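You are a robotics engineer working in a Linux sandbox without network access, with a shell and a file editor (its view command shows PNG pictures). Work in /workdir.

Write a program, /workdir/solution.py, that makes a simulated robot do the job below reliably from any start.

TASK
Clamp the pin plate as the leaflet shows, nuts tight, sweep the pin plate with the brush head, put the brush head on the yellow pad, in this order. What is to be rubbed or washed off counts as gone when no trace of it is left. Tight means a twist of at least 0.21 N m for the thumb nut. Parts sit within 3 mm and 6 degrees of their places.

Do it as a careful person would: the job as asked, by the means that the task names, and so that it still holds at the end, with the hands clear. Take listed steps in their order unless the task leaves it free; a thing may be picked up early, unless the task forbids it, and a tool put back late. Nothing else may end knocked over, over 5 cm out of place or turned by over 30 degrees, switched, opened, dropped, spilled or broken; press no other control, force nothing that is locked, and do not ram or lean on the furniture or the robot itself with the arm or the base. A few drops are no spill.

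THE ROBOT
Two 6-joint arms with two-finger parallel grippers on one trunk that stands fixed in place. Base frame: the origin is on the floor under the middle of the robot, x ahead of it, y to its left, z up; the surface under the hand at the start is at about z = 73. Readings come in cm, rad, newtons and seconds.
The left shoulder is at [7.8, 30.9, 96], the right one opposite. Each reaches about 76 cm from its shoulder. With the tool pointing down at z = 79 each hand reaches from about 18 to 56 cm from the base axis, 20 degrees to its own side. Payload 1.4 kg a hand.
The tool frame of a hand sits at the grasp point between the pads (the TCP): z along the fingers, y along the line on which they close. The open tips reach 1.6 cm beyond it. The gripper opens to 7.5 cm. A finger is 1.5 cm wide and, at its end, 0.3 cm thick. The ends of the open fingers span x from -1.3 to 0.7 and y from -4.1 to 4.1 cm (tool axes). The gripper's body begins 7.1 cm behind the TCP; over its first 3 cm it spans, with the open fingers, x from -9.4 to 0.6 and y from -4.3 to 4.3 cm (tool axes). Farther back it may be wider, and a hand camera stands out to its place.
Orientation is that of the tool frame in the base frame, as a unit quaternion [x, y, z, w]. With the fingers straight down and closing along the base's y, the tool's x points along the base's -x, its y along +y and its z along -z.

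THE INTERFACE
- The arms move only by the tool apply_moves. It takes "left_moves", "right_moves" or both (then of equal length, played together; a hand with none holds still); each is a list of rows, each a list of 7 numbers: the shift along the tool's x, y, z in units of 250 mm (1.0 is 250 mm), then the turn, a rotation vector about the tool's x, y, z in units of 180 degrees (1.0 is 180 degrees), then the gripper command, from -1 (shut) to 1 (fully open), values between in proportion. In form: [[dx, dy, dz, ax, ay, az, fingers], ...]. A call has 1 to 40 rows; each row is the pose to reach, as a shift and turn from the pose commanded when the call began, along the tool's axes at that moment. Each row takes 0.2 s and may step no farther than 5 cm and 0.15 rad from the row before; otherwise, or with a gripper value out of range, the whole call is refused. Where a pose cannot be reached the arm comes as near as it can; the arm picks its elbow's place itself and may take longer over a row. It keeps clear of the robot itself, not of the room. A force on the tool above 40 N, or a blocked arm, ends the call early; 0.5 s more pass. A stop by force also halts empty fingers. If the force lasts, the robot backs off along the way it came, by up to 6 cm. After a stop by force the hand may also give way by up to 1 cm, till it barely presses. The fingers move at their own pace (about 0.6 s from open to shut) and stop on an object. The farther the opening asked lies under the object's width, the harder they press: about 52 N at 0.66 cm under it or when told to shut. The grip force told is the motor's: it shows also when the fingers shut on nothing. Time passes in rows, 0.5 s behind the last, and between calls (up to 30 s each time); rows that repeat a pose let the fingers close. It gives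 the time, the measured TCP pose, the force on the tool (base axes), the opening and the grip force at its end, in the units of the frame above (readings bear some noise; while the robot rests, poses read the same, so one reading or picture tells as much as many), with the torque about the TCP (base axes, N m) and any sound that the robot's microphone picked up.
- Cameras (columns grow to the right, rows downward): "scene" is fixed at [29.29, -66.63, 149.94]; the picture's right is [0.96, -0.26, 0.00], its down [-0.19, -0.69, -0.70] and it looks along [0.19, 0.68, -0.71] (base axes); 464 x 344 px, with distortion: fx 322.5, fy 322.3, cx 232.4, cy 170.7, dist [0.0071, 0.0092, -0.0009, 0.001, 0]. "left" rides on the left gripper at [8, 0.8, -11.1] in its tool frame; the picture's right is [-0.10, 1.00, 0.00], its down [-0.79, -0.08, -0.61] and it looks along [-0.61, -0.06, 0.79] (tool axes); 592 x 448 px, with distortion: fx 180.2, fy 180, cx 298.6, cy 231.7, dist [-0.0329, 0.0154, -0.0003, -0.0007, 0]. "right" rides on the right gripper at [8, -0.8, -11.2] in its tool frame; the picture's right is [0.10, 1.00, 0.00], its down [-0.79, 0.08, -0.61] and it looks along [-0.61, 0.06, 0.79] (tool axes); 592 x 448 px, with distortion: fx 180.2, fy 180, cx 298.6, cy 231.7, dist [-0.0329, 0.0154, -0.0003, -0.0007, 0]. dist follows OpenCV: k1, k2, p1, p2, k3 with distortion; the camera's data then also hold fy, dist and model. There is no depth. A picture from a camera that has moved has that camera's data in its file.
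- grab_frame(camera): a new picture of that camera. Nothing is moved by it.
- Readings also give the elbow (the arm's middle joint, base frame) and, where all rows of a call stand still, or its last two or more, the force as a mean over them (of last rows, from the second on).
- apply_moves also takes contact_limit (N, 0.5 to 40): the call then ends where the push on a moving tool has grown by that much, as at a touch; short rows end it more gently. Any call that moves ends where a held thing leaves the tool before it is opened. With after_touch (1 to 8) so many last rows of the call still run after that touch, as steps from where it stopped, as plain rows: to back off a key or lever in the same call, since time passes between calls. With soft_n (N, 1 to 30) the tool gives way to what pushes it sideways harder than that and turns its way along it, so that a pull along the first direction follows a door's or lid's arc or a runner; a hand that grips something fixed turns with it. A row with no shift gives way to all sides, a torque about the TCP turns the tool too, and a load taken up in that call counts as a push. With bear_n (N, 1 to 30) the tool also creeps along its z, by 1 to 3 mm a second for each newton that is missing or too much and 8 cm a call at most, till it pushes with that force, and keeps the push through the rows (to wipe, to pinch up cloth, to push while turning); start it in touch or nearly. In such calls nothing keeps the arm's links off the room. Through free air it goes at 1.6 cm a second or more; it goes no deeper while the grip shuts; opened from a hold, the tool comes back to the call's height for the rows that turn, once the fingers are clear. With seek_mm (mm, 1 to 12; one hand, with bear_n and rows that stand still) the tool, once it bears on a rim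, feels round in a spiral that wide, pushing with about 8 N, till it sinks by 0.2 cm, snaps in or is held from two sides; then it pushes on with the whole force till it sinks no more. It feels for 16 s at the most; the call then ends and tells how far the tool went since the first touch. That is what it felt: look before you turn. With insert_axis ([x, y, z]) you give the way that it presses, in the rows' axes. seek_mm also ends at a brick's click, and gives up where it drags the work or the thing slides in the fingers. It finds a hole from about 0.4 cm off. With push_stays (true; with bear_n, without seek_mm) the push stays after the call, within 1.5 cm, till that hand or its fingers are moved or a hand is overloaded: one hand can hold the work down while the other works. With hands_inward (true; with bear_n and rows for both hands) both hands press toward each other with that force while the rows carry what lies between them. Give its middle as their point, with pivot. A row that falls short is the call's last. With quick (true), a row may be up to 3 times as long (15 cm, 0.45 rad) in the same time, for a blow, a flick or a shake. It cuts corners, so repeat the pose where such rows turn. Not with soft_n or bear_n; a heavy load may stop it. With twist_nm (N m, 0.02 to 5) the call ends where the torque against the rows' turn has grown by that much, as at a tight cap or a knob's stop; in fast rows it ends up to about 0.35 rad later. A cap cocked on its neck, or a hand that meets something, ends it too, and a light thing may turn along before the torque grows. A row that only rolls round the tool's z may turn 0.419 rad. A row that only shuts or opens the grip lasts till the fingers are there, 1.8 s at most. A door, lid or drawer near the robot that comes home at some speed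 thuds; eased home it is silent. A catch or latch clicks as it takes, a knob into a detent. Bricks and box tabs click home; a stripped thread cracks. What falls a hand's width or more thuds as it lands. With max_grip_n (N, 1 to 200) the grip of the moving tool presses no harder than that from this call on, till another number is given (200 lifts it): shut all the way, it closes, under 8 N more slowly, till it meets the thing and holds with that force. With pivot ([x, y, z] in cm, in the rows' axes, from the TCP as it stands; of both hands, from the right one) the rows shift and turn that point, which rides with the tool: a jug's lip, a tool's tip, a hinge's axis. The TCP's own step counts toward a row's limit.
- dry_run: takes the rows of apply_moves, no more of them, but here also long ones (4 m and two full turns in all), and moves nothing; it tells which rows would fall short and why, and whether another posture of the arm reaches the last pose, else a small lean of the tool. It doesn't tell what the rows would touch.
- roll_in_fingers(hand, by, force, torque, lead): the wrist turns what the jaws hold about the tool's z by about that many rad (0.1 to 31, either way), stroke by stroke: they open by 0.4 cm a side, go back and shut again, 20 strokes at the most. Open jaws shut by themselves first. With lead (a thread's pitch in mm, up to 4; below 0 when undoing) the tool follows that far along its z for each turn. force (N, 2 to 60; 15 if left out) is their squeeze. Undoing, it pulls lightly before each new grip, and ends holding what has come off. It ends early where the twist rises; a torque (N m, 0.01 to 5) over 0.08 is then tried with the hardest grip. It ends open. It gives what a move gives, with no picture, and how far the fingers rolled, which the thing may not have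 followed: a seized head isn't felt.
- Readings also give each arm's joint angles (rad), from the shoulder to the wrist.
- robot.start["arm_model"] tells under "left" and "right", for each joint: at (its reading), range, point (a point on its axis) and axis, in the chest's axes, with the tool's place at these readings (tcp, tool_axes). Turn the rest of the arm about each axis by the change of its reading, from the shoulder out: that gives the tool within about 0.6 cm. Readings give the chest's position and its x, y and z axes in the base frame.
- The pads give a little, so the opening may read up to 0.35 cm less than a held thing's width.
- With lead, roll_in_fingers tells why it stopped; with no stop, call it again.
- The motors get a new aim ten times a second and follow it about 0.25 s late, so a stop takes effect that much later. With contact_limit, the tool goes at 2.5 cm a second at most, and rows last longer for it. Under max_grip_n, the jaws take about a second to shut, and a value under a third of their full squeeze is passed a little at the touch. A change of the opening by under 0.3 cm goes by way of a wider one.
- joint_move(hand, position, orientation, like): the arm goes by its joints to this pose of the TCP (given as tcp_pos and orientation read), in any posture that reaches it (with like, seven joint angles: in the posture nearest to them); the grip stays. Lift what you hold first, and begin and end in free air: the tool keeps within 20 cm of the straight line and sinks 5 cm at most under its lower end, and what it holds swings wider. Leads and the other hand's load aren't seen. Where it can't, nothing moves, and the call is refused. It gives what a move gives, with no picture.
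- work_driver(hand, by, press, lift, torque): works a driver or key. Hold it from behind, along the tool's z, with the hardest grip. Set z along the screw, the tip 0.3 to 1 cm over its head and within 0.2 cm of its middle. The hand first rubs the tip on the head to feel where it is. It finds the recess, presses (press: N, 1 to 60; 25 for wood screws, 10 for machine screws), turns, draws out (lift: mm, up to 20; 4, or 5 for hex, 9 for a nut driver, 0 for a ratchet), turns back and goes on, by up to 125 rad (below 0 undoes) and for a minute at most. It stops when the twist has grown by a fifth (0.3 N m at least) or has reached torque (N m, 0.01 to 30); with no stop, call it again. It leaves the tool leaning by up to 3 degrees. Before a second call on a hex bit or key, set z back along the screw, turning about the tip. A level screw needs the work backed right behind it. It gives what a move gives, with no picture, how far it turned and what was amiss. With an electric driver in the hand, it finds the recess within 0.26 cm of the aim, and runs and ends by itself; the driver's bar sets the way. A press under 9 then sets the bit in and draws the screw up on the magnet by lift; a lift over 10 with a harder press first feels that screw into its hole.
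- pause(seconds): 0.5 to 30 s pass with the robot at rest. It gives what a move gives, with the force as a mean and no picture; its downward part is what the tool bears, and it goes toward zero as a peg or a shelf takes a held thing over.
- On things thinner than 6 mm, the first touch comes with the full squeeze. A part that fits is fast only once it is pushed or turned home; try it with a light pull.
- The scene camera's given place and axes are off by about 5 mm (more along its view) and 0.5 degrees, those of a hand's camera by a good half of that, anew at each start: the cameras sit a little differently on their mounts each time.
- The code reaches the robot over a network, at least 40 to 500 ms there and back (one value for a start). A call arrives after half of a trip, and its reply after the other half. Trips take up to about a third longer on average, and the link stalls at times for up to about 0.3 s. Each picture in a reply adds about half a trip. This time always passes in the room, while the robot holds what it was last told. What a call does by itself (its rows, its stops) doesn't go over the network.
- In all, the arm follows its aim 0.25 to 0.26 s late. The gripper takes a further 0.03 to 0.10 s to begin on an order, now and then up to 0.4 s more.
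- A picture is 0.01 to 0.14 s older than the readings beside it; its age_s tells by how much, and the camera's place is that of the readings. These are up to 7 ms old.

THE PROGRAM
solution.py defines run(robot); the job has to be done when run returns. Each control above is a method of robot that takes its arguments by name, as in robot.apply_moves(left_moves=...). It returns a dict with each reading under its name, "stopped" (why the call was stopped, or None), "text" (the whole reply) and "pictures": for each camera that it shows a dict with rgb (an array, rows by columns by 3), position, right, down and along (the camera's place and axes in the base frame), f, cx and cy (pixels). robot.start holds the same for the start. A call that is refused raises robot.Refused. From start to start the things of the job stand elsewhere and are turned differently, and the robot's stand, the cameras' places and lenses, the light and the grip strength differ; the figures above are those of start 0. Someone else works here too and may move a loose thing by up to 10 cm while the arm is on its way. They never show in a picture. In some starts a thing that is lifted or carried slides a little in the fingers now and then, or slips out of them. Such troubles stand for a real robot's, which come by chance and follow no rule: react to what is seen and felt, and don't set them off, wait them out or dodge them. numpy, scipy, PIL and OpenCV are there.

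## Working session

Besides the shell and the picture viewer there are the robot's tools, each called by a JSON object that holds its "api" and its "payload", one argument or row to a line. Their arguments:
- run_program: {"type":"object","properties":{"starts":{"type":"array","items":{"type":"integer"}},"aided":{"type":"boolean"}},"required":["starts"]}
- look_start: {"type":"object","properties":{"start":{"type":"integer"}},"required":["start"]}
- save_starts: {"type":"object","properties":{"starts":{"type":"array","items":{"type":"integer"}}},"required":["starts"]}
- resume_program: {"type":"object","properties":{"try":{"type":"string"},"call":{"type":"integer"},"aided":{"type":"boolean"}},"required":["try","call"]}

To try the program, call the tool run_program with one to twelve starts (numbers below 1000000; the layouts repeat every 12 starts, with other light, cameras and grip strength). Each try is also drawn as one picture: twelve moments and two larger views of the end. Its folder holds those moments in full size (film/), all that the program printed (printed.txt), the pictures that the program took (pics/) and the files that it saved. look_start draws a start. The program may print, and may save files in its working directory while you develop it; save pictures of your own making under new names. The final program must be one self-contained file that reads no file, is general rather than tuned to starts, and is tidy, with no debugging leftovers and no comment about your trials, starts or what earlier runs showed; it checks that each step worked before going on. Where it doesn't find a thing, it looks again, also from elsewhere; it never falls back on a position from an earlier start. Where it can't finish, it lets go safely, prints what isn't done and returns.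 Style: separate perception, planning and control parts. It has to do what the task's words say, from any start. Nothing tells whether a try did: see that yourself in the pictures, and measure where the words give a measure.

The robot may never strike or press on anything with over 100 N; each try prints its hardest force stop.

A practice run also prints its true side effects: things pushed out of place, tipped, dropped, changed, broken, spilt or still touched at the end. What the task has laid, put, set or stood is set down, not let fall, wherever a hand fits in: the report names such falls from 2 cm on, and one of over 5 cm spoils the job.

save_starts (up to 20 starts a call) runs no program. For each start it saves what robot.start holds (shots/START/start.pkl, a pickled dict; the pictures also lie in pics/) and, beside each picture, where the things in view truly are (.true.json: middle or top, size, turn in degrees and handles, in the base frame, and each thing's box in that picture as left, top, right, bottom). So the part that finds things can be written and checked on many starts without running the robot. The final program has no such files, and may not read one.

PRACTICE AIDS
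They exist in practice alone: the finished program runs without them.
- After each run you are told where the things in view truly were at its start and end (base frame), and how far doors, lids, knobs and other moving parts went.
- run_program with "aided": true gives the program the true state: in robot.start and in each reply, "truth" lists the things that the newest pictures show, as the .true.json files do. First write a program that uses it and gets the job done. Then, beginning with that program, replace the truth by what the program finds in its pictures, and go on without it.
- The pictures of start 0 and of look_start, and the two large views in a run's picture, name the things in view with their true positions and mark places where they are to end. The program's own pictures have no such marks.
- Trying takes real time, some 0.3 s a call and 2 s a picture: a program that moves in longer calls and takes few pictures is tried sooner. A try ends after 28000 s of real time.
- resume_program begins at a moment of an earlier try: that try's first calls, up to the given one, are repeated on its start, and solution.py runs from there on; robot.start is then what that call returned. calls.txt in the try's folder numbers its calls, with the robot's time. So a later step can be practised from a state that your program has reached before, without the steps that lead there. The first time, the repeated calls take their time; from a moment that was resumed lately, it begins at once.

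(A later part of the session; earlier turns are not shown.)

```bash
cd /workdir/dev; cat src/40_view.py src/42_outline.py src/44_colour.py
```

```text
# --------------------------------------------------------------------------------------
# Perception: pictures, edges, and where the camera is on the bench.
# --------------------------------------------------------------------------------------

EDGE_NOISE = 0.5


class View:
    """One picture, with its lens and the camera's pose."""

    def __init__(self, picture, pose=None):
        self.image = cv2.GaussianBlur(np.asarray(picture["rgb"], np.float32), (0, 0), 0.5)
        self.size = np.array(self.image.shape[1::-1])
        self.focal = np.array([picture["f"], picture.get("fy", picture["f"])])
        self.centre = np.array([picture["cx"], picture["cy"]])
        self.lens = picture.get("dist", (0.0,) * 5)
        axes = np.array([picture["right"], picture["down"], picture["along"]], float).T
        self.pose = make_pose(picture["position"], axes) if pose is None else pose
        self.covered = np.zeros(self.image.shape[:2], np.uint8)

    @property
    def eye(self):
        return self.pose[:3, 3]

    def colours(self):
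        return Colours(self)

    def project(self, points):
        """Pixels of points; those behind the camera land far outside the picture."""
        local = (points - self.eye) @ self.pose[:3, :3]
        flat = local[..., :2] / np.maximum(local[..., 2:], 0.05)
        flat /= np.maximum(length(flat)[..., None] / 6, 1)
        x, y = flat[..., 0], flat[..., 1]
        k1, k2, p1, p2, _ = self.lens
        r2 = np.minimum(x * x + y * y, 6.0)
        gain = 1 + k1 * r2 + k2 * r2 * r2
        bent = [x * gain + 2 * p1 * x * y + p2 * (r2 + 2 * x * x),
                y * gain + 2 * p2 * x * y + p1 * (r2 + 2 * y * y)]
        return np.stack(bent, -1) * self.focal + self.centre

    def sample(self, image, pixels, mode=cv2.INTER_LINEAR):
        flat = np.asarray(pixels, np.float32).reshape(-1, 2)
        padded = np.zeros(((len(flat) // 1024 + 1) * 1024, 2), np.float32)
        padded[:len(flat)] = flat
        values = cv2.remap(image, padded.reshape(-1, 1024, 2), None, mode, borderMode=cv2.BORDER_REPLICATE)
        return values.reshape(len(padded), -1)[:len(flat)].reshape(np.shape(pixels)[:-1] + image.shape[2:])

    def mask(self, pieces, margin):
        """The pixels that convex pieces cover, widened by a margin."""
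        mask = np.zeros(self.image.shape[:2], np.uint8)
        for piece in pieces:
            if ((piece - self.eye) @ self.pose[:3, 2]).max() > 0.5:
                hull = cv2.convexHull(self.project(piece).astype(np.float32))
                cv2.fillConvexPoly(mask, np.round(hull * 8).astype(np.int32), 1, shift=3)
        return cv2.dilate(mask, np.ones((2 * margin + 1,) * 2, np.uint8))

    def shows(self, points, covered):
        """Which points lie in the picture, outside a mask, and not behind the base or a rack."""
        pixels = self.project(points)
        seen = ((pixels > 2) & (pixels < self.size - 3)).all(-1)
        seen &= self.sample(covered, pixels, cv2.INTER_NEAREST) == 0
        toward = self.eye - points + 1e-9
        for block in BLOCKS:
            low = (np.r_[np.subtract(block.centre, block.half) + 0.05, 0] - points) / toward
            high = (np.r_[np.add(block.centre, block.half) - 0.05, block.top - 0.05] - points) / toward
            enter, leave = np.minimum(low, high).max(-1), np.maximum(low, high).min(-1)
            seen &= (enter > leave) | (leave < 0) | (enter > 1)
        return seen

    def gradients(self, points, normals):
        """How far each point's pixel moves along its normal for each cm that the point moves."""
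        moved = self.project(points[:, None] + 0.001 * np.eye(3)) - self.project(points)[:, None]
        return (moved * normals[:, None]).sum(-1) / 0.001


@dataclass
class Edges:
    """Model points, each matched with an edge in a view."""
    view: View
    points: np.ndarray
    normals: np.ndarray
    pixels: np.ndarray
    sought: int

    def misses(self, points):
        return ((self.pixels - self.view.project(points)) * self.normals).sum(1)

    def equations(self, points, origin, width):
        """Robust normal equations for a step (shift, turn about origin) of the points."""
        misses = self.misses(points)
        slopes = self.view.gradients(points, self.normals)
        slopes = np.c_[slopes, np.cross(points - origin, slopes)]
        weights = 1 / (1 + (misses / width) ** 2) ** 2 / max(EDGE_NOISE, width / 2) ** 2
        return slopes.T @ (slopes * weights[:, None]), slopes.T @ (weights * misses)


def find_edges(view, image, points, normals, mix, reach, least):
    """Looks along each normal for the steepest fall of image * mix, which is 1 across a full edge."""
    pixels = view.project(points)
    steps = np.arange(-reach - 1, reach + 1.1, 0.5)
    across = normals[:, ::-1] * (1, -1)
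    grid = (pixels[:, None, None] + steps[:, None, None] * normals[:, None, None]
            + np.array([-0.8, 0.0, 0.8])[:, None] * across[:, None, None])
    values = view.sample(image, grid, cv2.INTER_CUBIC).reshape(grid.shape[:3] + (mix.shape[1],))
    profile = (values.mean(2) * mix[:, None]).sum(2)
    fall, steps = profile[:, :-2] - profile[:, 2:], steps[1:-1]
    best = np.argmax(fall[:, 1:-1] * np.exp(-0.5 * (steps[1:-1] / reach) ** 2), 1) + 1
    before, peak, after = (fall[np.arange(len(fall)), best + k] for k in (-1, 0, 1))
    offset = steps[best] + 0.25 * np.clip((before - after) / np.minimum(before - 2 * peak + after, -1e-6), -1, 1)
    found = (peak > least) & (peak >= before) & (peak >= after)
    return Edges(view, points[found], normals[found], (pixels + offset[:, None] * normals)[found], len(points))


def colour_mix(inside, outside):
    """Channel weights that tell two colours apart, relying more on hue than on brightness."""
    level = (inside + outside) / 2 + 10.0
    contrast = (inside - outside) / level
    mix = contrast - 0.7 * contrast.mean(-1, keepdims=True)
    return mix / level / ((mix * contrast).sum(-1, keepdims=True) + 1e-3)


def image_normals(view, points, tangents):
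    along = unit(view.project(points + 0.01 * tangents) - view.project(points))
    return along[:, ::-1] * (-1, 1)


def match_bench(view, covered, reach):
    points, outward, inside, outside, walled = BENCH_EDGES
    wall_seen = walled & (((view.eye - points) * outward).sum(1) > 0)
    outside = np.where(wall_seen[:, None], COLOURS["shade"], outside)
    use = view.shows(points, covered)
    if reach > 4:
        use &= inside.sum(1) != sum(COLOURS["hole"])
    normals = image_normals(view, points[use], np.cross(UP, outward[use]))
    return find_edges(view, view.image, points[use], normals, colour_mix(inside[use], outside[use]), reach, 0.08)


def track_bench(view, covered, expected, spread, reaches):
    """Moves the view's pose till the bench's edges fit. Returns the share that fit and their information."""
    prior = np.linalg.inv(spread)
    for reach in reaches:
        edges = match_bench(view, covered, reach)
        for width in 0.6 * reach / np.array([1.0, 1.5, 2.0]):
            information, pull = edges.equations(edges.points, view.eye, max(width, 0.5))
            step = np.linalg.solve(information + prior, prior @ step_between(view.pose, expected) - pull)
            view.pose = nudged(view.pose, step)
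    fitting = (np.abs(edges.misses(edges.points)) < 1).sum()
    return fitting / max(edges.sought, 100), information


def locate_bench(views):
    """The bench frame in the robot's frame, from the blue and yellow hues of views placed in the latter."""
    def hue(colour):
        return np.clip(np.log((colour[..., 2] + 8.0) / (colour[..., 0] + 8.0)), -0.9, 0.7).astype(np.float32)

    def grid(xs, ys):
        return np.stack(np.meshgrid(np.arange(*xs, 0.5), np.arange(*ys, 0.5), indexing="ij"), -1)

    cells = grid((10, 90), (-80, 80))
    cells = np.dstack([cells, np.full(cells.shape[:2], TABLE_HEIGHT + MAT_TOP)])
    hues = np.array([hue(np.array(COLOURS[patch.colour])) for patch in PATCHES])
    best = (-np.inf, None)
    overheads = []
    for view in views:
        pixels = view.project(cells)
        seen = ((pixels > 0) & (pixels < view.size - 1)).all(-1) & (view.sample(view.covered, pixels) == 0)
        seen_hue = hue(view.sample(view.image, pixels))
        overheads.append((seen_hue - np.mean(seen_hue[seen])) * seen)
    overhead = np.sum(overheads, 0).astype(np.float32)
    for yaw in np.radians(np.arange(-30, 31, 2)):
        model = hues[patch_at(grid((-22, 22), (-48, 48)) @ turn("z", yaw)[:2, :2])]
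        _, score, _, (column, row) = cv2.minMaxLoc(cv2.matchTemplate(overhead, model, cv2.TM_CCOEFF_NORMED))
        if score > best[0]:
            best = (score, shift(*(cells[row, column, :2] + (22, 48)), TABLE_HEIGHT) @ turn("z", yaw))
    return best[1]


class ArmModel:
    """A Kalman filter for where an arm truly is on the bench, given what its motors read.

    It holds the base's place, the joints' zero errors, their sag under load, what is left over
    near the last posture seen, and the camera's place on its mount.
    """

    BASE, ZERO, SAG, NEAR, MOUNT = (slice(6 * k, 6 * k + 6) for k in range(5))
    NEAR_SPREAD = np.radians([0.06, 0.06, 0.08, 0.12, 0.15, 0.15])

    def __init__(self, side, bench):
        self.side, self.base, self.load = side, inverse(bench), 0.0
        self.anchor, self.calibrations = np.zeros(6), 0
        self.state = np.zeros(30)
        self.state[self.SAG] = np.radians([0, 0.04, 0.15, 0.6, 1.7, 0])
        self.spread = np.diag(np.r_[1.5, 1.5, 0.7, 0.015, 0.015, 0.03, [0.03] * 6,
                                    np.radians([0.01, 0.1, 0.2, 0.5, 0.8, 0.01]), self.NEAR_SPREAD,
                                    [0.16] * 3, [0.005] * 3] ** 2)
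        along = np.r_[CAMERA_MOUNT[side][:3, 2], 0, 0, 0]
        self.spread[self.MOUNT, self.MOUNT] += 0.35 ** 2 * np.outer(along, along)

    def nearness(self, joints):
        return np.exp(-0.5 * np.sum((joints - self.anchor) ** 2, -1, keepdims=True) / 0.45 ** 2)

    def torques(self, joints):
        return gravity_torques(joint_frames(self.side, joints), self.load)

    def joint_errors(self, joints):
        return (self.state[self.ZERO] + self.state[self.SAG] * self.torques(joints)
                + self.state[self.NEAR] * self.nearness(joints))

    def placed_base(self):
        foot = shift(*ARM_FOOT[self.side])
        return nudged(self.base @ foot, self.state[self.BASE]) @ inverse(foot)

    def shoulder(self):
        return place(self.placed_base(), ARM_FOOT[self.side])

    def mount(self):
        return nudged(CAMERA_MOUNT[self.side], self.state[self.MOUNT])

    def frames(self, joints):
        """The true joint and tool frames on the bench when the motors read these angles."""
        base = self.placed_base()
        return [base @ frame for frame in joint_frames(self.side, joints + self.joint_errors(joints))]

    def tool(self, reading):
        return self.frames(joints_for(self.side, reading))[6]

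    def joints_at(self, tool, rounds=3):
        """What the motors read when the tool truly has a pose on the bench."""
        true = joints_for(self.side, inverse(self.placed_base()) @ tool)
        joints = true - self.joint_errors(self.anchor)
        for _ in range(rounds):
            joints = true - self.joint_errors(joints)
        return joints

    def reading_for(self, tool):
        return joint_frames(self.side, self.joints_at(tool))[6]

    def expect(self, reading):
        """The camera's pose at a reading, its covariance, and its slopes by the state."""
        joints = joints_for(self.side, reading)
        kept = np.ones(30)
        kept[self.NEAR] = self.nearness(joints)
        self.anchor, self.state = joints, self.state * kept
        self.spread *= np.outer(kept, kept)
        self.spread[self.NEAR, self.NEAR] += np.diag((1.1 - kept[self.NEAR] ** 2) * self.NEAR_SPREAD ** 2)
        frames, torques = self.frames(joints), self.torques(joints)
        camera = frames[6] @ self.mount()
        axes, points = joint_axes(frames)
        by_joint = np.r_[np.cross(axes, camera[:3, 3] - points).T, axes.T]
        by_base = np.eye(6)
        by_base[:3, 3:] = np.cross(np.eye(3), camera[:3, 3] - points[0]).T
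        slopes = np.c_[by_base, by_joint, by_joint * torques, by_joint, np.kron(np.eye(2), frames[6][:3, :3])]
        return camera, slopes @ self.spread @ slopes.T, slopes

    def learn(self, slopes, step, information):
        """Takes in a fitted step of a quantity with these slopes, and the information behind the fit."""
        spread = slopes @ self.spread @ slopes.T
        gain = self.spread @ slopes.T
        self.state = self.state + gain @ np.linalg.solve(spread, step)
        self.spread = self.spread - gain @ information @ np.linalg.solve(np.eye(6) + spread @ information, gain.T)
        self.spread = (self.spread + self.spread.T) / 2

    def calibrate(self, view, opening):
        """Learns where the camera sits on its mount from the outline of the empty fingers."""
        expected = view.pose = self.mount()
        prior = np.linalg.inv(self.spread[self.MOUNT, self.MOUNT])
        light = np.log(view.image.sum(2) + 20)
        for reach in (12, 4, 3, 2, 1.5, 1.5):
            points, normals = silhouette(view, finger_pieces(opening, FINGER_OUTLINE), 2.0)
            points, normals = points[points[:, 2] > -4.5], normals[points[:, 2] > -4.5]
            pixels = view.project(points)
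            if reach > 4:
                shifts = np.array(list(itertools.product(range(-reach, reach + 1), repeat=2)))
                rise = (view.sample(light, pixels + shifts[:, None] + 1.5 * normals)
                        - view.sample(light, pixels + shifts[:, None] - 1.5 * normals))
                best = shifts[np.clip(rise, -0.5, 0.5).mean(1).argmax()]
                view.pose = view.pose @ shift(*(-best * length(view.eye) / view.focal))
                continue
            inside = np.median(view.sample(view.image, pixels - 4 * normals), 0).sum()
            outside = view.sample(view.image, pixels + (reach + 1) * normals).sum(1)
            clear = outside > 1.6 * inside
            mix = np.ones(3) / (inside - outside[clear, None])
            edges = find_edges(view, view.image, points[clear], normals[clear], mix, reach, 0.12)
            for _ in range(2):
                information, pull = edges.equations(edges.points, view.eye, 0.4 * reach)
                pull = prior @ step_between(view.pose, expected) - pull
                view.pose = nudged(view.pose, np.linalg.solve(information + prior, pull))
        if (np.abs(edges.misses(edges.points)) < 0.6).sum() > 0.5 * len(points):
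            self.learn(np.eye(30)[self.MOUNT], step_between(expected, view.pose), information)
            self.calibrations += 1

    def register(self, view, reading, clutter):
        """Gives the view its true pose and learns from it. Tells whether the bench was recognised."""
        expected, spread, slopes = self.expect(reading)
        view.pose = expected
        covered = view.covered | view.mask(clutter, 2)
        doubt = 2.5 * view.focal[0] * np.sqrt(np.trace(spread[:3, :3]) / 20 ** 2 + np.trace(spread[3:, 3:]))
        tries = [(np.zeros(6), min(doubt, 20))] + [(np.zeros(6), 20)]
        tries += [(np.r_[0, 0, 0, 0.06 * sign * axis], 14) for axis in np.eye(3) for sign in (-1, 1)]
        best = (0.0, expected, None)
        for start, reach in tries:
            view.pose = nudged(expected, start)
            reaches = [r for r in (20, 14, 9, 6) if r <= reach] + [4, 2.5, 1.5]
            share, information = track_bench(view, covered, expected, spread, reaches)
            best = max(best, (share, view.pose, information), key=lambda entry: entry[0])
            if best[0] > 0.6:
                break
        view.share = best[0]
        if best[0] < 0.4:
            view.pose = expected
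            return False
        view.pose = best[1]
        self.learn(slopes, step_between(expected, view.pose), best[2])
        return True


def silhouette(view, pieces, spacing=1.5):
    """Points on the outline of a union of convex pieces, and its outward normals in the picture."""
    hulls, points, normals, owners = [], [], [], []
    for k, piece in enumerate(pieces):
        pixels = view.project(piece)
        order = cv2.convexHull(pixels.astype(np.float32), returnPoints=False)[:, 0]
        following = np.roll(order, -1)
        sides = pixels[following] - pixels[order]
        outward = unit(sides[:, ::-1] * (1, -1))
        hulls.append((outward, (outward * pixels[order]).sum(1)))
        ends = np.r_[0, np.cumsum(length(sides))]
        count = int(np.clip(ends[-1] / spacing, 8, 150))
        walked = np.interp((np.arange(count) + 0.5) * ends[-1] / count, ends, np.arange(len(ends)))
        side = np.minimum(walked.astype(int), len(order) - 1)
        share = (walked - side)[:, None]
        points.append(piece[order[side]] * (1 - share) + piece[following[side]] * share)
        normals.append(outward[side])
        owners.append(np.full(count, k))
    points, normals, owners = np.vstack(points), np.vstack(normals), np.concatenate(owners)
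    probes = view.project(points) + 1.0 * normals
    free = np.ones(len(points), bool)
    for k, (outward, limits) in enumerate(hulls):
        free &= (owners == k) | ((probes @ outward.T - limits).max(1) > 0)
    return points[free], normals[free]


def match_outline(view, points, normals, reach, depth=2.0):
    """Edges near an outline, between the colours that the picture has on its two sides."""
    pixels = view.project(points)
    inside = view.sample(view.image, pixels - depth * normals)
    outside = view.sample(view.image, pixels + (reach + 1) * normals)
    clear = length((inside - outside) / (inside + outside + 20)) > 0.08
    mix = colour_mix(inside[clear], outside[clear])
    return find_edges(view, view.image, points[clear], normals[clear], mix, reach, 0.15)


def match_tint(view, kind, points, normals, reach):
    """Edges near an outline at which the evidence for a part's tints ends."""
    evidence = functools.reduce(np.maximum, [view.colours.evidence(tint) for tint in kind.filling])
    return find_edges(view, evidence, points, normals, np.full((len(points), 1), 0.5), reach, 0.12)


def fit_outline(kind, expected, spread, sights, reaches=(2, 1.5, 1), by_tint=False):
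    """The pose at which a part's outline fits views, each given with the mask of what hides the part."""
    pose, prior = expected, np.linalg.inv(spread)
    for reach in reaches:
        matches = []
        for view, covered in sights:
            points, normals = silhouette(view, kind.solid(pose))
            seen = view.shows(points, covered)
            if by_tint:
                matches.append(match_tint(view, kind, points[seen], normals[seen], reach))
            else:
                matches.append(match_outline(view, points[seen], normals[seen], reach, 1.5))
        matched_at = inverse(pose)
        for _ in range(2):
            information, pull = prior, prior @ step_between(pose, expected)
            for edges in matches:
                equations = edges.equations(place(pose @ matched_at, edges.points), pose[:3, 3], 0.5 * reach)
                information, pull = information + equations[0], pull + equations[1]
            pose = nudged(pose, np.linalg.solve(information, pull))
    return pose


def outline_agreement(kind, pose, sights):
    """The share of a part's outline that runs along edges of the pictures."""
    total, weight = 0.0, 1.0
    for view, covered in sights:
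        points, normals = silhouette(view, kind.solid(pose), 1.0)
        seen = view.shows(points, covered)
        edges = match_outline(view, points[seen], normals[seen], 1.5, 1.5)
        total, weight = total + np.exp(-2 * edges.misses(edges.points) ** 2).sum(), weight + seen.sum()
    return total / weight


# --------------------------------------------------------------------------------------
# Perception: colours, and what speaks for a part at each pixel.
# --------------------------------------------------------------------------------------

# Middle and spread of each tint as log(red / green), log(blue / green) and log brightness.
TINTS = {
    "mat": ((-0.29, 0.07, 4.48), (0.045, 0.03, 0.2)), "wood": ((0.14, -0.31, 4.74), (0.04, 0.05, 0.2)),
    "sheet": ((-0.41, -0.22, 4.42), (0.05, 0.05, 0.2)), "pad": ((0.12, -1.1, 4.72), (0.035, 0.17, 0.13)),
    "steel": ((-0.04, -0.02, 4.78), (0.03, 0.03, 0.22)), "white": ((-0.02, -0.06, 5.14), (0.03, 0.03, 0.17)),
    "hole": ((-0.03, -0.04, 3.9), (0.06, 0.06, 0.5)), "ring": ((0.12, -0.6, 4.4), (0.08, 0.25, 0.45)),
    "grey": ((-0.04, -0.03, 4.35), (0.06, 0.06, 0.65)), "black": ((-0.04, -0.03, 3.5), (0.1, 0.1, 0.4)),
    "slate": ((-0.06, -0.09, 4.1), (0.06, 0.05, 0.5)), "bright": ((-0.04, -0.02, 5.1), (0.035, 0.035, 0.38)),
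    "brass": ((0.17, -0.75, 4.3), (0.09, 0.22, 0.42)), "orange": ((0.34, -0.8, 4.25), (0.06, 0.22, 0.34)),
    "red": ((0.92, -0.1, 3.9), (0.22, 0.12, 0.38)), "green": ((-0.77, -0.52, 3.85), (0.13, 0.1, 0.4)),
    "collar": ((0.32, -0.7, 4.3), (0.06, 0.22, 0.34)),
    "blue": ((-0.38, 0.52, 4.3), (0.09, 0.09, 0.42)), "sheen": ((-0.04, -0.02, 4.25), (0.06, 0.06, 0.27)),
}
PART_TINTS = ("grey", "black", "brass", "orange", "red", "green", "blue")
MAT_RGB = (62.0, 86.0, 93.0)


@functools.lru_cache
def pixel_rays(size, focal, centre, lens):
    """The direction of each pixel in the camera's axes."""
    pixels = np.stack(np.meshgrid(*map(np.arange, size)), -1).astype(np.float32)
    matrix = np.array([[focal[0], 0, centre[0]], [0, focal[1], centre[1]], [0, 0, 1]])
    flat = cv2.undistortPointsIter(pixels.reshape(-1, 1, 2), matrix, np.array(lens), None, None, (1, 25, 0))
    return unit(np.dstack([flat.reshape(pixels.shape), np.ones(size[::-1])]))


def bare_bench(view):
    """For each pixel, the number of the tint that the bare bench shows there, and its distance."""
    rays = pixel_rays(*map(tuple, (view.size, view.focal, view.centre, view.lens))) @ view.pose[:3, :3].T
    fall = np.maximum(-rays[..., 2], 1e-3)
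    grey = list(TINTS).index("grey")
    tints = np.array([list(TINTS).index(patch.colour) for patch in PATCHES])
    tops = np.array([patch.top for patch in PATCHES])
    expected, distance = np.full(fall.shape, grey), view.eye[2] / fall
    for level in (0.0, MAT.top, 1.4, RACK_TOP, 2.7, 3.3, BASE_TOP):
        depth = (view.eye[2] - level) / fall
        points = view.eye + rays * depth[..., None]
        patch = PATCH_MAP[Relief.cells(points)]
        hit = tops[patch] > level - 0.01 if level else TABLE.covers(points)
        expected[hit] = np.where(tops[patch[hit]] < level + 0.11, tints[patch[hit]], grey)
        distance[hit] = depth[hit]
    return expected, distance.astype(np.float32)


def colour_features(rgb):
    logs = np.log(np.asarray(rgb, np.float32) + 12)
    return np.stack([logs[..., 0] - logs[..., 1], logs[..., 2] - logs[..., 1], logs.mean(-1)], -1)


def tint_rgb(tint):
    red, blue, light = TINTS[tint][0]
    return (np.exp(np.array([red, 0, blue]) + light - (red + blue) / 3) - 12).astype(np.float32)


class Colours:
    """A view's colours, balanced on the mat, set against what the bare bench would show."""

    def __init__(self, view):
        expected, self.depth = bare_bench(view)
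        on_mat = (expected == list(TINTS).index("mat")) & (view.covered == 0) & (self.depth < 60)
        gain = MAT_RGB / np.median(view.image[on_mat], 0) if on_mat.sum() > 300 else np.ones(3)
        self.features = colour_features(view.image * gain)
        bare = np.array([tint_rgb(tint) for tint in TINTS])[expected]
        self.bare = cv2.GaussianBlur(bare, (0, 0), 1.2)
        border = np.minimum(np.abs(self.bare - bare).max(2) / 3, 1)
        self.rest = 0.15 * np.mean([self.density(*TINTS[tint]) for tint in PART_TINTS], 0) + 0.01
        self.rest += border * self.density(colour_features(self.bare), (0.1, 0.16, 0.22))
        for number in np.unique(expected):
            self.rest += cv2.blur((expected == number).astype(np.float32), (3, 3)) * self.density(*list(TINTS.values())[number])
        self.known = {}

    def density(self, middle, spread):
        misses = self.features - np.float32(middle)
        base = 1 + (misses * misses) @ np.float32(0.2 / np.square(spread))
        return np.float32(0.07 / np.prod(spread)) / (base * base) ** 2

    def evidence(self, tint):
        """From -1 where a pixel surely is not of a part with this tint, to 1 where it surely is."""
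        if tint not in self.known:
            middle, spread = TINTS[tint]
            density = self.density(middle, spread)
            for share, weight in ((0.78, 0.3), (0.55, 0.1)):
                blurred = colour_features(share * tint_rgb(tint) + (1 - share) * self.bare)
                density += weight * self.density(blurred, np.maximum(np.multiply(spread, (0.8, 0.9, 0.55)), (0, 0.18, 0)))
            if tint == "black":
                density += 0.15 * self.density(*TINTS["sheen"])
            self.known[tint] = (density - self.rest) / (density + self.rest)
        return self.known[tint]
```

```bash
cd /workdir/dev; cat src/46_detect.py src/50_scene.py
```

```text
# --------------------------------------------------------------------------------------
# Perception: finding the parts.
# --------------------------------------------------------------------------------------

def resting_turns(kind):
    """The ways in which a part can lie on a level surface."""
    turns = [np.eye(4), turn("y" if kind.round else "x", np.pi / 2)]
    if kind in (BUTTON, STOP, NUT):
        turns.append(turn("y", np.pi))
    return np.array(turns)


def seated(kind, hole):
    """The pose of a peg whose stem is in a hole."""
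    return shift(*hole, FLOOR.at(hole) - STEM + kind.half[2])


def doubt(across, height, tilt, heading):
    """The covariance of a pose from its standard deviations in bench axes."""
    return np.diag(np.square([across, across, height, tilt, tilt, heading]))


class Search:
    """Looks for parts in a set of views. Parts that are known hide what lies behind them."""

    def __init__(self, views, support, clutter=None, known=()):
        self.views, self.support, self.clutter = views, support, clutter or support
        self.hidden = [view.covered.copy() for view in views]
        self.random = np.random.default_rng(0)
        for part in known:
            self.explain(part)

    def explain(self, part):
        self.clutter = self.clutter.covered_with(part.solid)
        for view, hidden in zip(self.views, self.hidden):
            hidden |= view.mask(part.solid, 1)

    def votes(self, points, tint):
        """The views' mean evidence that points lie inside something of a tint."""
        total, weight = np.zeros(points.shape[:-1]), np.full(points.shape[:-1], 0.15)
        for view, hidden in zip(self.views, self.hidden):
            pixels, distance = view.project(points), length(points - view.eye)
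            layers = np.dstack([view.colours.evidence(tint), view.colours.depth, hidden])
            evidence, depth, covered = np.moveaxis(view.sample(layers, pixels), -1, 0)
            seen = ((pixels > 0) & (pixels < view.size - 1)).all(-1) & (covered < 0.5) & (distance < depth + 0.5)
            share = seen * np.minimum(1, (28 / distance) ** 2)
            total, weight = total + share * evidence, weight + share
        return total / weight

    def spots(self, kind, allowed, count):
        """The places where most speaks for the part's tint."""
        places = Relief.PLACES[::3, ::3]
        use = allowed[::3, ::3]
        levels = np.arange(0.3, min(2 * kind.radius, 3.5), 0.7)
        points = np.c_[places[use], self.support.at(places[use])] + levels[:, None, None] * UP
        score = np.zeros(use.shape, np.float32)
        score[use] = np.maximum(self.votes(points, kind.tints[-1]) - 0.1, 0).sum(0) / len(levels)
        score = cv2.GaussianBlur(score, (0, 0), 1.2 * kind.half[1]) - 0.7 * cv2.GaussianBlur(score, (0, 0), 3 * kind.radius)
        spots = []
        while len(spots) < count and score.max() > 0.02:
            spots.append(places[np.unravel_index(score.argmax(), score.shape)])
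            score[length(places - spots[-1]) < kind.radius] = 0
        return spots

    def uneven(self, spot, radius):
        """Whether there is anything near a spot that a part could lean on."""
        around = np.linspace(0.6, 1, 5)[:, None, None] * ring(radius, 0)[:, :2]
        return np.ptp(self.clutter.at(spot + around)) > 0.3

    def rough_poses(self, kind, spot):
        """Unlike poses near a spot that fill the most votes, each with whether the part lies level."""
        cell, reach = max(0.2, kind.radius / 18), kind.radius + max(1.0, 0.7 * kind.radius)
        low = np.r_[spot - reach, self.support.at(spot) - 0.8]
        shape = np.ceil(np.array([2 * reach, 2 * reach, min(2 * kind.radius + 1.6, 11)]) / cell).astype(int)
        grid = low + cell * np.moveaxis(np.indices(shape), 0, -1)
        volumes = {tint: self.votes(grid, tint) for tint in kind.filling}

        def rated(poses):
            poses[..., 2, 3] -= self.support.gap(poses, kind.rim)
            score = 0
            for tint, points in kind.filling.items():
                index = np.clip(np.rint((place(poses, points) - low) / cell).astype(int), 0, shape - 1)
                score = score + volumes[tint][tuple(np.moveaxis(index, -1, 0))].mean(-1)
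            return score / len(volumes)

        def climbed(poses, freedom):
            for scale in np.geomspace(1, 0.08, 18):
                steps = self.random.normal(size=(len(poses), 9, 5)) * scale * 0.35
                steps[:, 0] = 0
                trials = np.repeat(poses[:, None], 9, 1)
                trials[..., :2, 3] += steps[..., :2] * kind.radius
                turns = Rotation.from_rotvec((steps[..., 2:] * freedom).reshape(-1, 3)).as_matrix()
                trials[..., :3, :3] = turns.reshape(-1, 9, 3, 3) @ trials[..., :3, :3]
                scores = rated(trials)
                poses = trials[np.arange(len(poses)), scores.argmax(1)]
            return poses, scores.max(1)

        def best_unlike(poses, scores, count):
            kept = []
            for k in np.argsort(-scores):
                if len(kept) < count and scores[k] > 0 and not any(alike(kind, poses[k], other) for other in kept):
                    kept.append(poses[k])
            return kept

        guesses = [(seated(kind, hole), True) for hole in SOCKETS.get(kind, ()) if length(spot - hole) < 1.5]
        seeds = []
        for rest in resting_turns(kind):
            upright = kind.round and abs(rest[2, 2]) > 0.5
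            poses, scores = climbed(shift(*spot) @ turn("z", np.arange(4 if upright else 12) * np.pi / 6) @ rest, (0, 0, 1))
            guesses += [(pose, True) for pose in best_unlike(poses, scores, 1 if upright else 2)]
            seeds += list(poses)
        if kind is WASHER and length(spot - WASHER_STANDS).min() < 1:
            return [(shift(*min(WASHER_STANDS, key=lambda stand: length(spot - stand)), STAND_TOP + kind.half[2]), True)]
        if guesses and self.uneven(spot, kind.radius + 1):
            if not kind.round:
                seeds += list(guesses[0][0] @ turn("x", np.arange(24) * np.pi / 12))
            guesses += [(pose, False) for pose in best_unlike(*climbed(np.array(seeds), (1, 1, 1)), 2 if kind.round else 3)]
        return guesses

    def sights(self, kind, pose, count=6):
        """The nearest views that show most of a part, each with the mask of what hides it."""
        points = place(pose, kind.rim)
        sights = [(view, hidden) for view, hidden in zip(self.views, self.hidden) if view.shows(points, hidden).mean() > 0.45]
        return sorted(sights, key=lambda sight: length(sight[0].eye - pose[:3, 3]))[:count]

    def refined(self, kind, pose, level):
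        """The pose fitted to the part's outline, first by its tint and then by the picture's edges."""
        sights = self.sights(kind, pose)
        across = 0.12 * max(2.5, kind.radius)
        spread = doubt(across, 0.01, 0.002, 0.3) if level else doubt(across, across / 3, 0.12, 0.3)
        pose = fit_outline(kind, pose, spread, sights, (5, 3), by_tint=True)
        gap = self.support.gap(pose, kind.rim)
        if level and abs(gap) < 1:
            pose = shift(z=-gap) @ pose
        return fit_outline(kind, pose, spread, sights, (2.5, 1.5, 1))

    def rating(self, kind, pose):
        """How well the part's tints fill its outline and end there: 1 at best, 0 or less if it is not there."""
        total, weight = 0.0, 0.2
        for view, hidden in self.sights(kind, pose, 8):
            solid = kind.solid(pose)
            whole = view.mask(solid, 0)
            left, top, width, height = cv2.boundingRect(whole)
            window = np.s_[max(top - 6, 0):top + height + 6, max(left - 6, 0):left + width + 6]
            filled = np.full(whole[window].shape, -1.0)
            for piece, tint in zip(solid, kind.tints):
                filled = np.where(view.mask([piece], 0)[window], np.maximum(filled, view.colours.evidence(tint)[window]), filled)
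            free = hidden[window] == 0
            distance = cv2.distanceTransform(1 - whole[window], cv2.DIST_L2, 3)
            within, around = free & (distance == 0), free & (distance > 1.5) & (distance < 5)
            if within.any() and around.any():
                spill = np.maximum(view.colours.evidence(kind.tints[-1])[window][around], 0).mean()
                share = min(1, (28 / length(view.eye - pose[:3, 3])) ** 2) * within.sum() / whole.sum()
                inward = np.minimum(cv2.distanceTransform(whole[window], cv2.DIST_L2, 3), 2.5) - 0.7
                total, weight = total + share * (np.average(filled[within], weights=inward[within]) - spill), weight + share
        return total / weight

    def propped(self, kind, pose):
        """Whether something could hold up the raised side of a tilted part."""
        points = place(pose, kind.rim)
        around = points[:, None] + ring(0.35, 0, 8)
        gaps = points[:, 2] - self.clutter.at(around).max(1)
        lowest = np.average(points, 0, np.exp((points[:, 2].min() - points[:, 2]) / 0.03))
        raised = (points - pose[:3, 3]) @ unit((pose[:3, 3] - lowest) * (1, 1, 0)) > 0
        return gaps[raised].min() < 0.2

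    def best_of(self, kind, guesses):
        """The best merit and pose that guesses lead to. A level pose is preferred."""
        def judged(pose, level):
            pose = self.refined(kind, pose, level)
            merit = self.rating(kind, pose) + outline_agreement(kind, pose, self.sights(kind, pose))
            return merit - (0 if level else 0.12 if self.propped(kind, pose) else 0.4), pose

        best = max([judged(*guess) for guess in guesses], key=first, default=(-1, None))
        on_stand = kind is WASHER and best[0] > 0.2 and length(best[1][:2, 3] - WASHER_STANDS).min() < 0.5
        if best[0] > 0.2 and not on_stand and self.uneven(best[1][:2, 3], kind.radius + 0.5):
            return max(best, judged(best[1], False), key=first)
        return best

    def right_way_round(self, kind, pose):
        """The pose with a two-faced part's z up, and with a strap's x toward its end hole."""
        if (kind.reversible or kind is PLATE) and pose[2, 2] < 0:
            pose = pose @ turn("x", np.pi)
        if kind is STRAP:
            holes = np.vstack([ring(0.2, kind.half[2], 6) + (*hole, 0) for hole in (STRAP_STUD_HOLE, STRAP_HEEL_HOLE)])
            return min(pose, pose @ turn("z", np.pi), key=lambda way: self.votes(place(way, holes), "blue").sum())
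        return pose

    def find(self, kind, count, region):
        """Finds up to so many parts of a kind in a region."""
        allowed = region & (Relief(self.clutter.heights - self.support.heights).widened(0.5).heights < 0.1)
        finds = [self.best_of(kind, self.rough_poses(kind, spot)) for spot in self.spots(kind, allowed, count + 3)]
        parts = []
        for merit, pose in sorted(finds, key=first, reverse=True):
            if len(parts) < count and merit > 0.6 and allowed[Relief.cells(pose[:3, 3])] and self.rating(kind, pose) > 0.15:
                parts.append(Part(kind, self.right_way_round(kind, pose)))
                self.explain(parts[-1])
                parts[-1].merit = merit  #D
        return parts


def alike(kind, pose, other):
    """Whether two poses of a part look much the same."""
    cosines = (pose[:3, :3] * other[:3, :3]).sum(0)
    upright = abs(cosines[2]) if kind.reversible or kind is PLATE else cosines[2]
    return length(pose[:3, 3] - other[:3, 3]) < 0.3 * kind.radius and upright > 0.9 and (kind.round or abs(cosines[0]) > 0.9)


def find_furnishings(views):
    """The leaflet and the tray as convex pieces, from the grey places of the table."""
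    places = Relief.PLACES[::3, ::3]
    grey = Search(views, FLOOR).votes(np.dstack([places, FLOOR.at(places)]), "grey").astype(np.float32)
    offsets = np.moveaxis(np.indices((101, 141)), 0, -1) * 3 * Relief.CELL - np.array([50, 70]) * 3 * Relief.CELL
    best = (-np.inf, None)
    for yaw in np.radians(np.arange(-30, 31)):
        back, along = np.moveaxis(offsets @ turn("z", yaw)[:2, :2], -1, 0)
        footprint = (back > 0) & (back < 5) & (np.abs(along) < LEAFLET_WIDTH / 2)
        border = (back > -3) & (back < 5) & (np.abs(along) < LEAFLET_WIDTH / 2 + 3)
        score = cv2.filter2D(grey, -1, (2.0 * footprint - border).astype(np.float32)) * (places[..., 0] > 14)
        if score.max() > best[0]:
            best = (score.max(), shift(*places[np.unravel_index(score.argmax(), score.shape)]) @ turn("z", yaw))
    side = (-LEAFLET_WIDTH / 2 - 0.5, LEAFLET_WIDTH / 2 + 0.5)
    leaflet = place(best[1], np.vstack([corners((-0.3, 18), side, [0]), corners((12.5, 18), side, [27])]))
    beside = (grey > 0.5) & (places[..., 1] < -MAT.half[1]) & (np.abs(places[..., 0]) < 20)
    tray = places[cv2.morphologyEx(beside.astype(np.uint8), cv2.MORPH_OPEN, np.ones((12, 12), np.uint8)) > 0]
    if not len(tray):
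        return [leaflet]
    return [leaflet, corners(*zip(tray.min(0) - 0.3, tray.max(0) + 0.3), (0, TRAY_TOP))]


# --------------------------------------------------------------------------------------
# Perception: what is known to be on the bench.
# --------------------------------------------------------------------------------------

def levelled(kind, pose):
    """The pose turned into the nearest one in which the part lies level."""
    axis = pose[:3, 2]
    wanted = np.sign(axis[2]) * UP if abs(axis[2]) > 0.7 else unit(axis * (1, 1, 0))
    pose = nudged(pose, np.r_[0, 0, 0, vector_between(axis, wanted)])
    if not kind.round:
        pose = nudged(pose, np.r_[0, 0, 0, vector_between(pose[:3, 0], pose[:3, 0] * (1, 1, 0))])
    return pose


class Scene:
    """The furnishings, and the parts whose places are known."""

    def __init__(self):
        self.furnishings, self.parts = [], []

    def loose(self):
        return [part for part in self.parts if not part.fitted]

    def missing(self):
        """How many parts of each kind have no known place."""
        counts = {kind: kind.count - sum(part.kind is kind for part in self.parts) for kind in KINDS}
        return {kind: count for kind, count in counts.items() if count}

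    def solids(self, *without):
        return STUD_SOLIDS + [piece for part in self.parts if part not in without for piece in part.solid]

    def relief(self, *without):
        return FLOOR.covered_with(self.furnishings + self.solids(*without))

    def support(self):
        """What a loose part can lie on."""
        return FLOOR.covered_with([part.solid[0] for part in self.parts if part.fitted and part.kind is PLATE])

    def search(self, views, around=None):
        """Looks for the missing parts in views: everywhere, or within a hand's move around a place."""
        region = TABLE.covers(Relief.PLACES) & (Relief.PLACES[..., 0] < 32) & (np.abs(Relief.PLACES[..., 1]) < 60)
        region &= NOTHING.covered_with(self.furnishings).widened(0.6).heights < -1
        if around is not None:
            region &= length(Relief.PLACES - around[:2]) < 16
        search = Search(views, self.support(), FLOOR.covered_with(self.furnishings + STUD_SOLIDS), self.parts)
        for kind, count in self.missing().items():
            self.parts += search.find(kind, count, region)

    def hiding(self, view, part):
        """The mask of the hand and of the other parts that stand between a part and the camera."""
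        distance, foot = length((part.pose[:3, 3] - view.eye)[:2]), place(part.pose, part.kind.rim)[:, 2].min()
        pieces = [piece for other in self.parts if other is not part for piece in other.solid
                  if length((piece.mean(0) - view.eye)[:2]) < distance and piece[:, 2].max() > foot + 0.3]
        return view.covered | view.mask(pieces, 1)

    def close_search(self, part, views):
        search = Search(views, self.support(), self.relief(part))
        search.hidden = [self.hiding(view, part) for view in views]
        return search

    def refit(self, part, views):
        """Fits a loose part anew to close views. Tells whether it is still about where it was."""
        kind, search = part.kind, self.close_search(part, views)
        guesses = [(levelled(kind, part.pose), True)]
        if length(step_between(guesses[0][0], part.pose)[3:]) > 0.05:
            guesses.append((part.pose, False))
        if kind is PIN and abs(part.pose[2, 2]) < 0.7:
            guesses += [(pose @ turn("x", np.pi), level) for pose, level in guesses]
        merit, pose = search.best_of(kind, guesses)
        note("refit", kind.name, f"merit {merit:.2f}", step=step_between(part.pose, pose), pose=pose, kind=kind)  #D
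        if merit < 0.6 or search.rating(kind, pose) < 0.15:
            return False
        part.pose = search.right_way_round(kind, pose) if kind is STRAP else pose
        return True

    def vanished(self, view, around):
        """The loose parts near a place that a view shows to be no longer where they were."""
        gone = []
        for part in self.loose():
            if length(part.pose[:3, 3] - around) < 15:
                search = self.close_search(part, [view])
                if view.shows(place(part.pose, part.kind.rim), search.hidden[0]).mean() > 0.7:
                    rating = search.rating(part.kind, part.pose)
                    if rating < 0.25: note("   low", part.kind.name, f"{rating:.2f}", pose=part.pose, kind=part.kind)  #D
                    if rating < -0.1:
                        gone.append(part)
        return gone

    def sits_at(self, part, pose, views):
        """Whether views show a part at a pose."""
        kind, search = part.kind, self.close_search(Part(part.kind, pose), views)
        sights = search.sights(kind, pose)
        fitted = fit_outline(kind, pose, doubt(0.2, 0.01, 0.01, 0.1), sights, (3, 2, 1.5, 1))
        rating, agreement = search.rating(kind, fitted), outline_agreement(kind, fitted, sights)
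        note("sits", kind.name, f"rating {rating:.2f} agreement {agreement:.2f}", step=step_between(pose, fitted), pose=pose, kind=kind)  #D
        return rating > 0 and agreement > 0.3 and length(fitted[:3, 3] - pose[:3, 3]) < 0.3


def fit_in_hand(kind, hold, tool, views):
    """Where a part lies in the fingers, given where it was thought to, and how well that fits the views."""
    sights = [(view, view.covered) for view in views]
    axes = np.kron(np.eye(2), tool[:3, :3])
    fits = []
    for spread, reaches in (((0.08, 0.03, 0.08, 0.015, 0.02, 0.015), ()), ((0.4, 0.03, 0.4, 0.015, 0.15, 0.015), (12, 7, 4))):
        spread = axes @ np.diag(np.square(spread)) @ axes.T
        pose = fit_outline(kind, tool @ hold, spread, sights, reaches, by_tint=True)
        pose = fit_outline(kind, pose, spread, sights, (2.5, 1.5, 1))
        fits.append((outline_agreement(kind, pose, sights) - 0.08 * bool(reaches), inverse(tool) @ pose))
        note("  in hand", f"{fits[-1][0]:.2f}", step=step_between(hold, fits[-1][1]), pose=pose, kind=kind)  #D
    agreement, hold = max(fits, key=first)
    return hold, agreement
```

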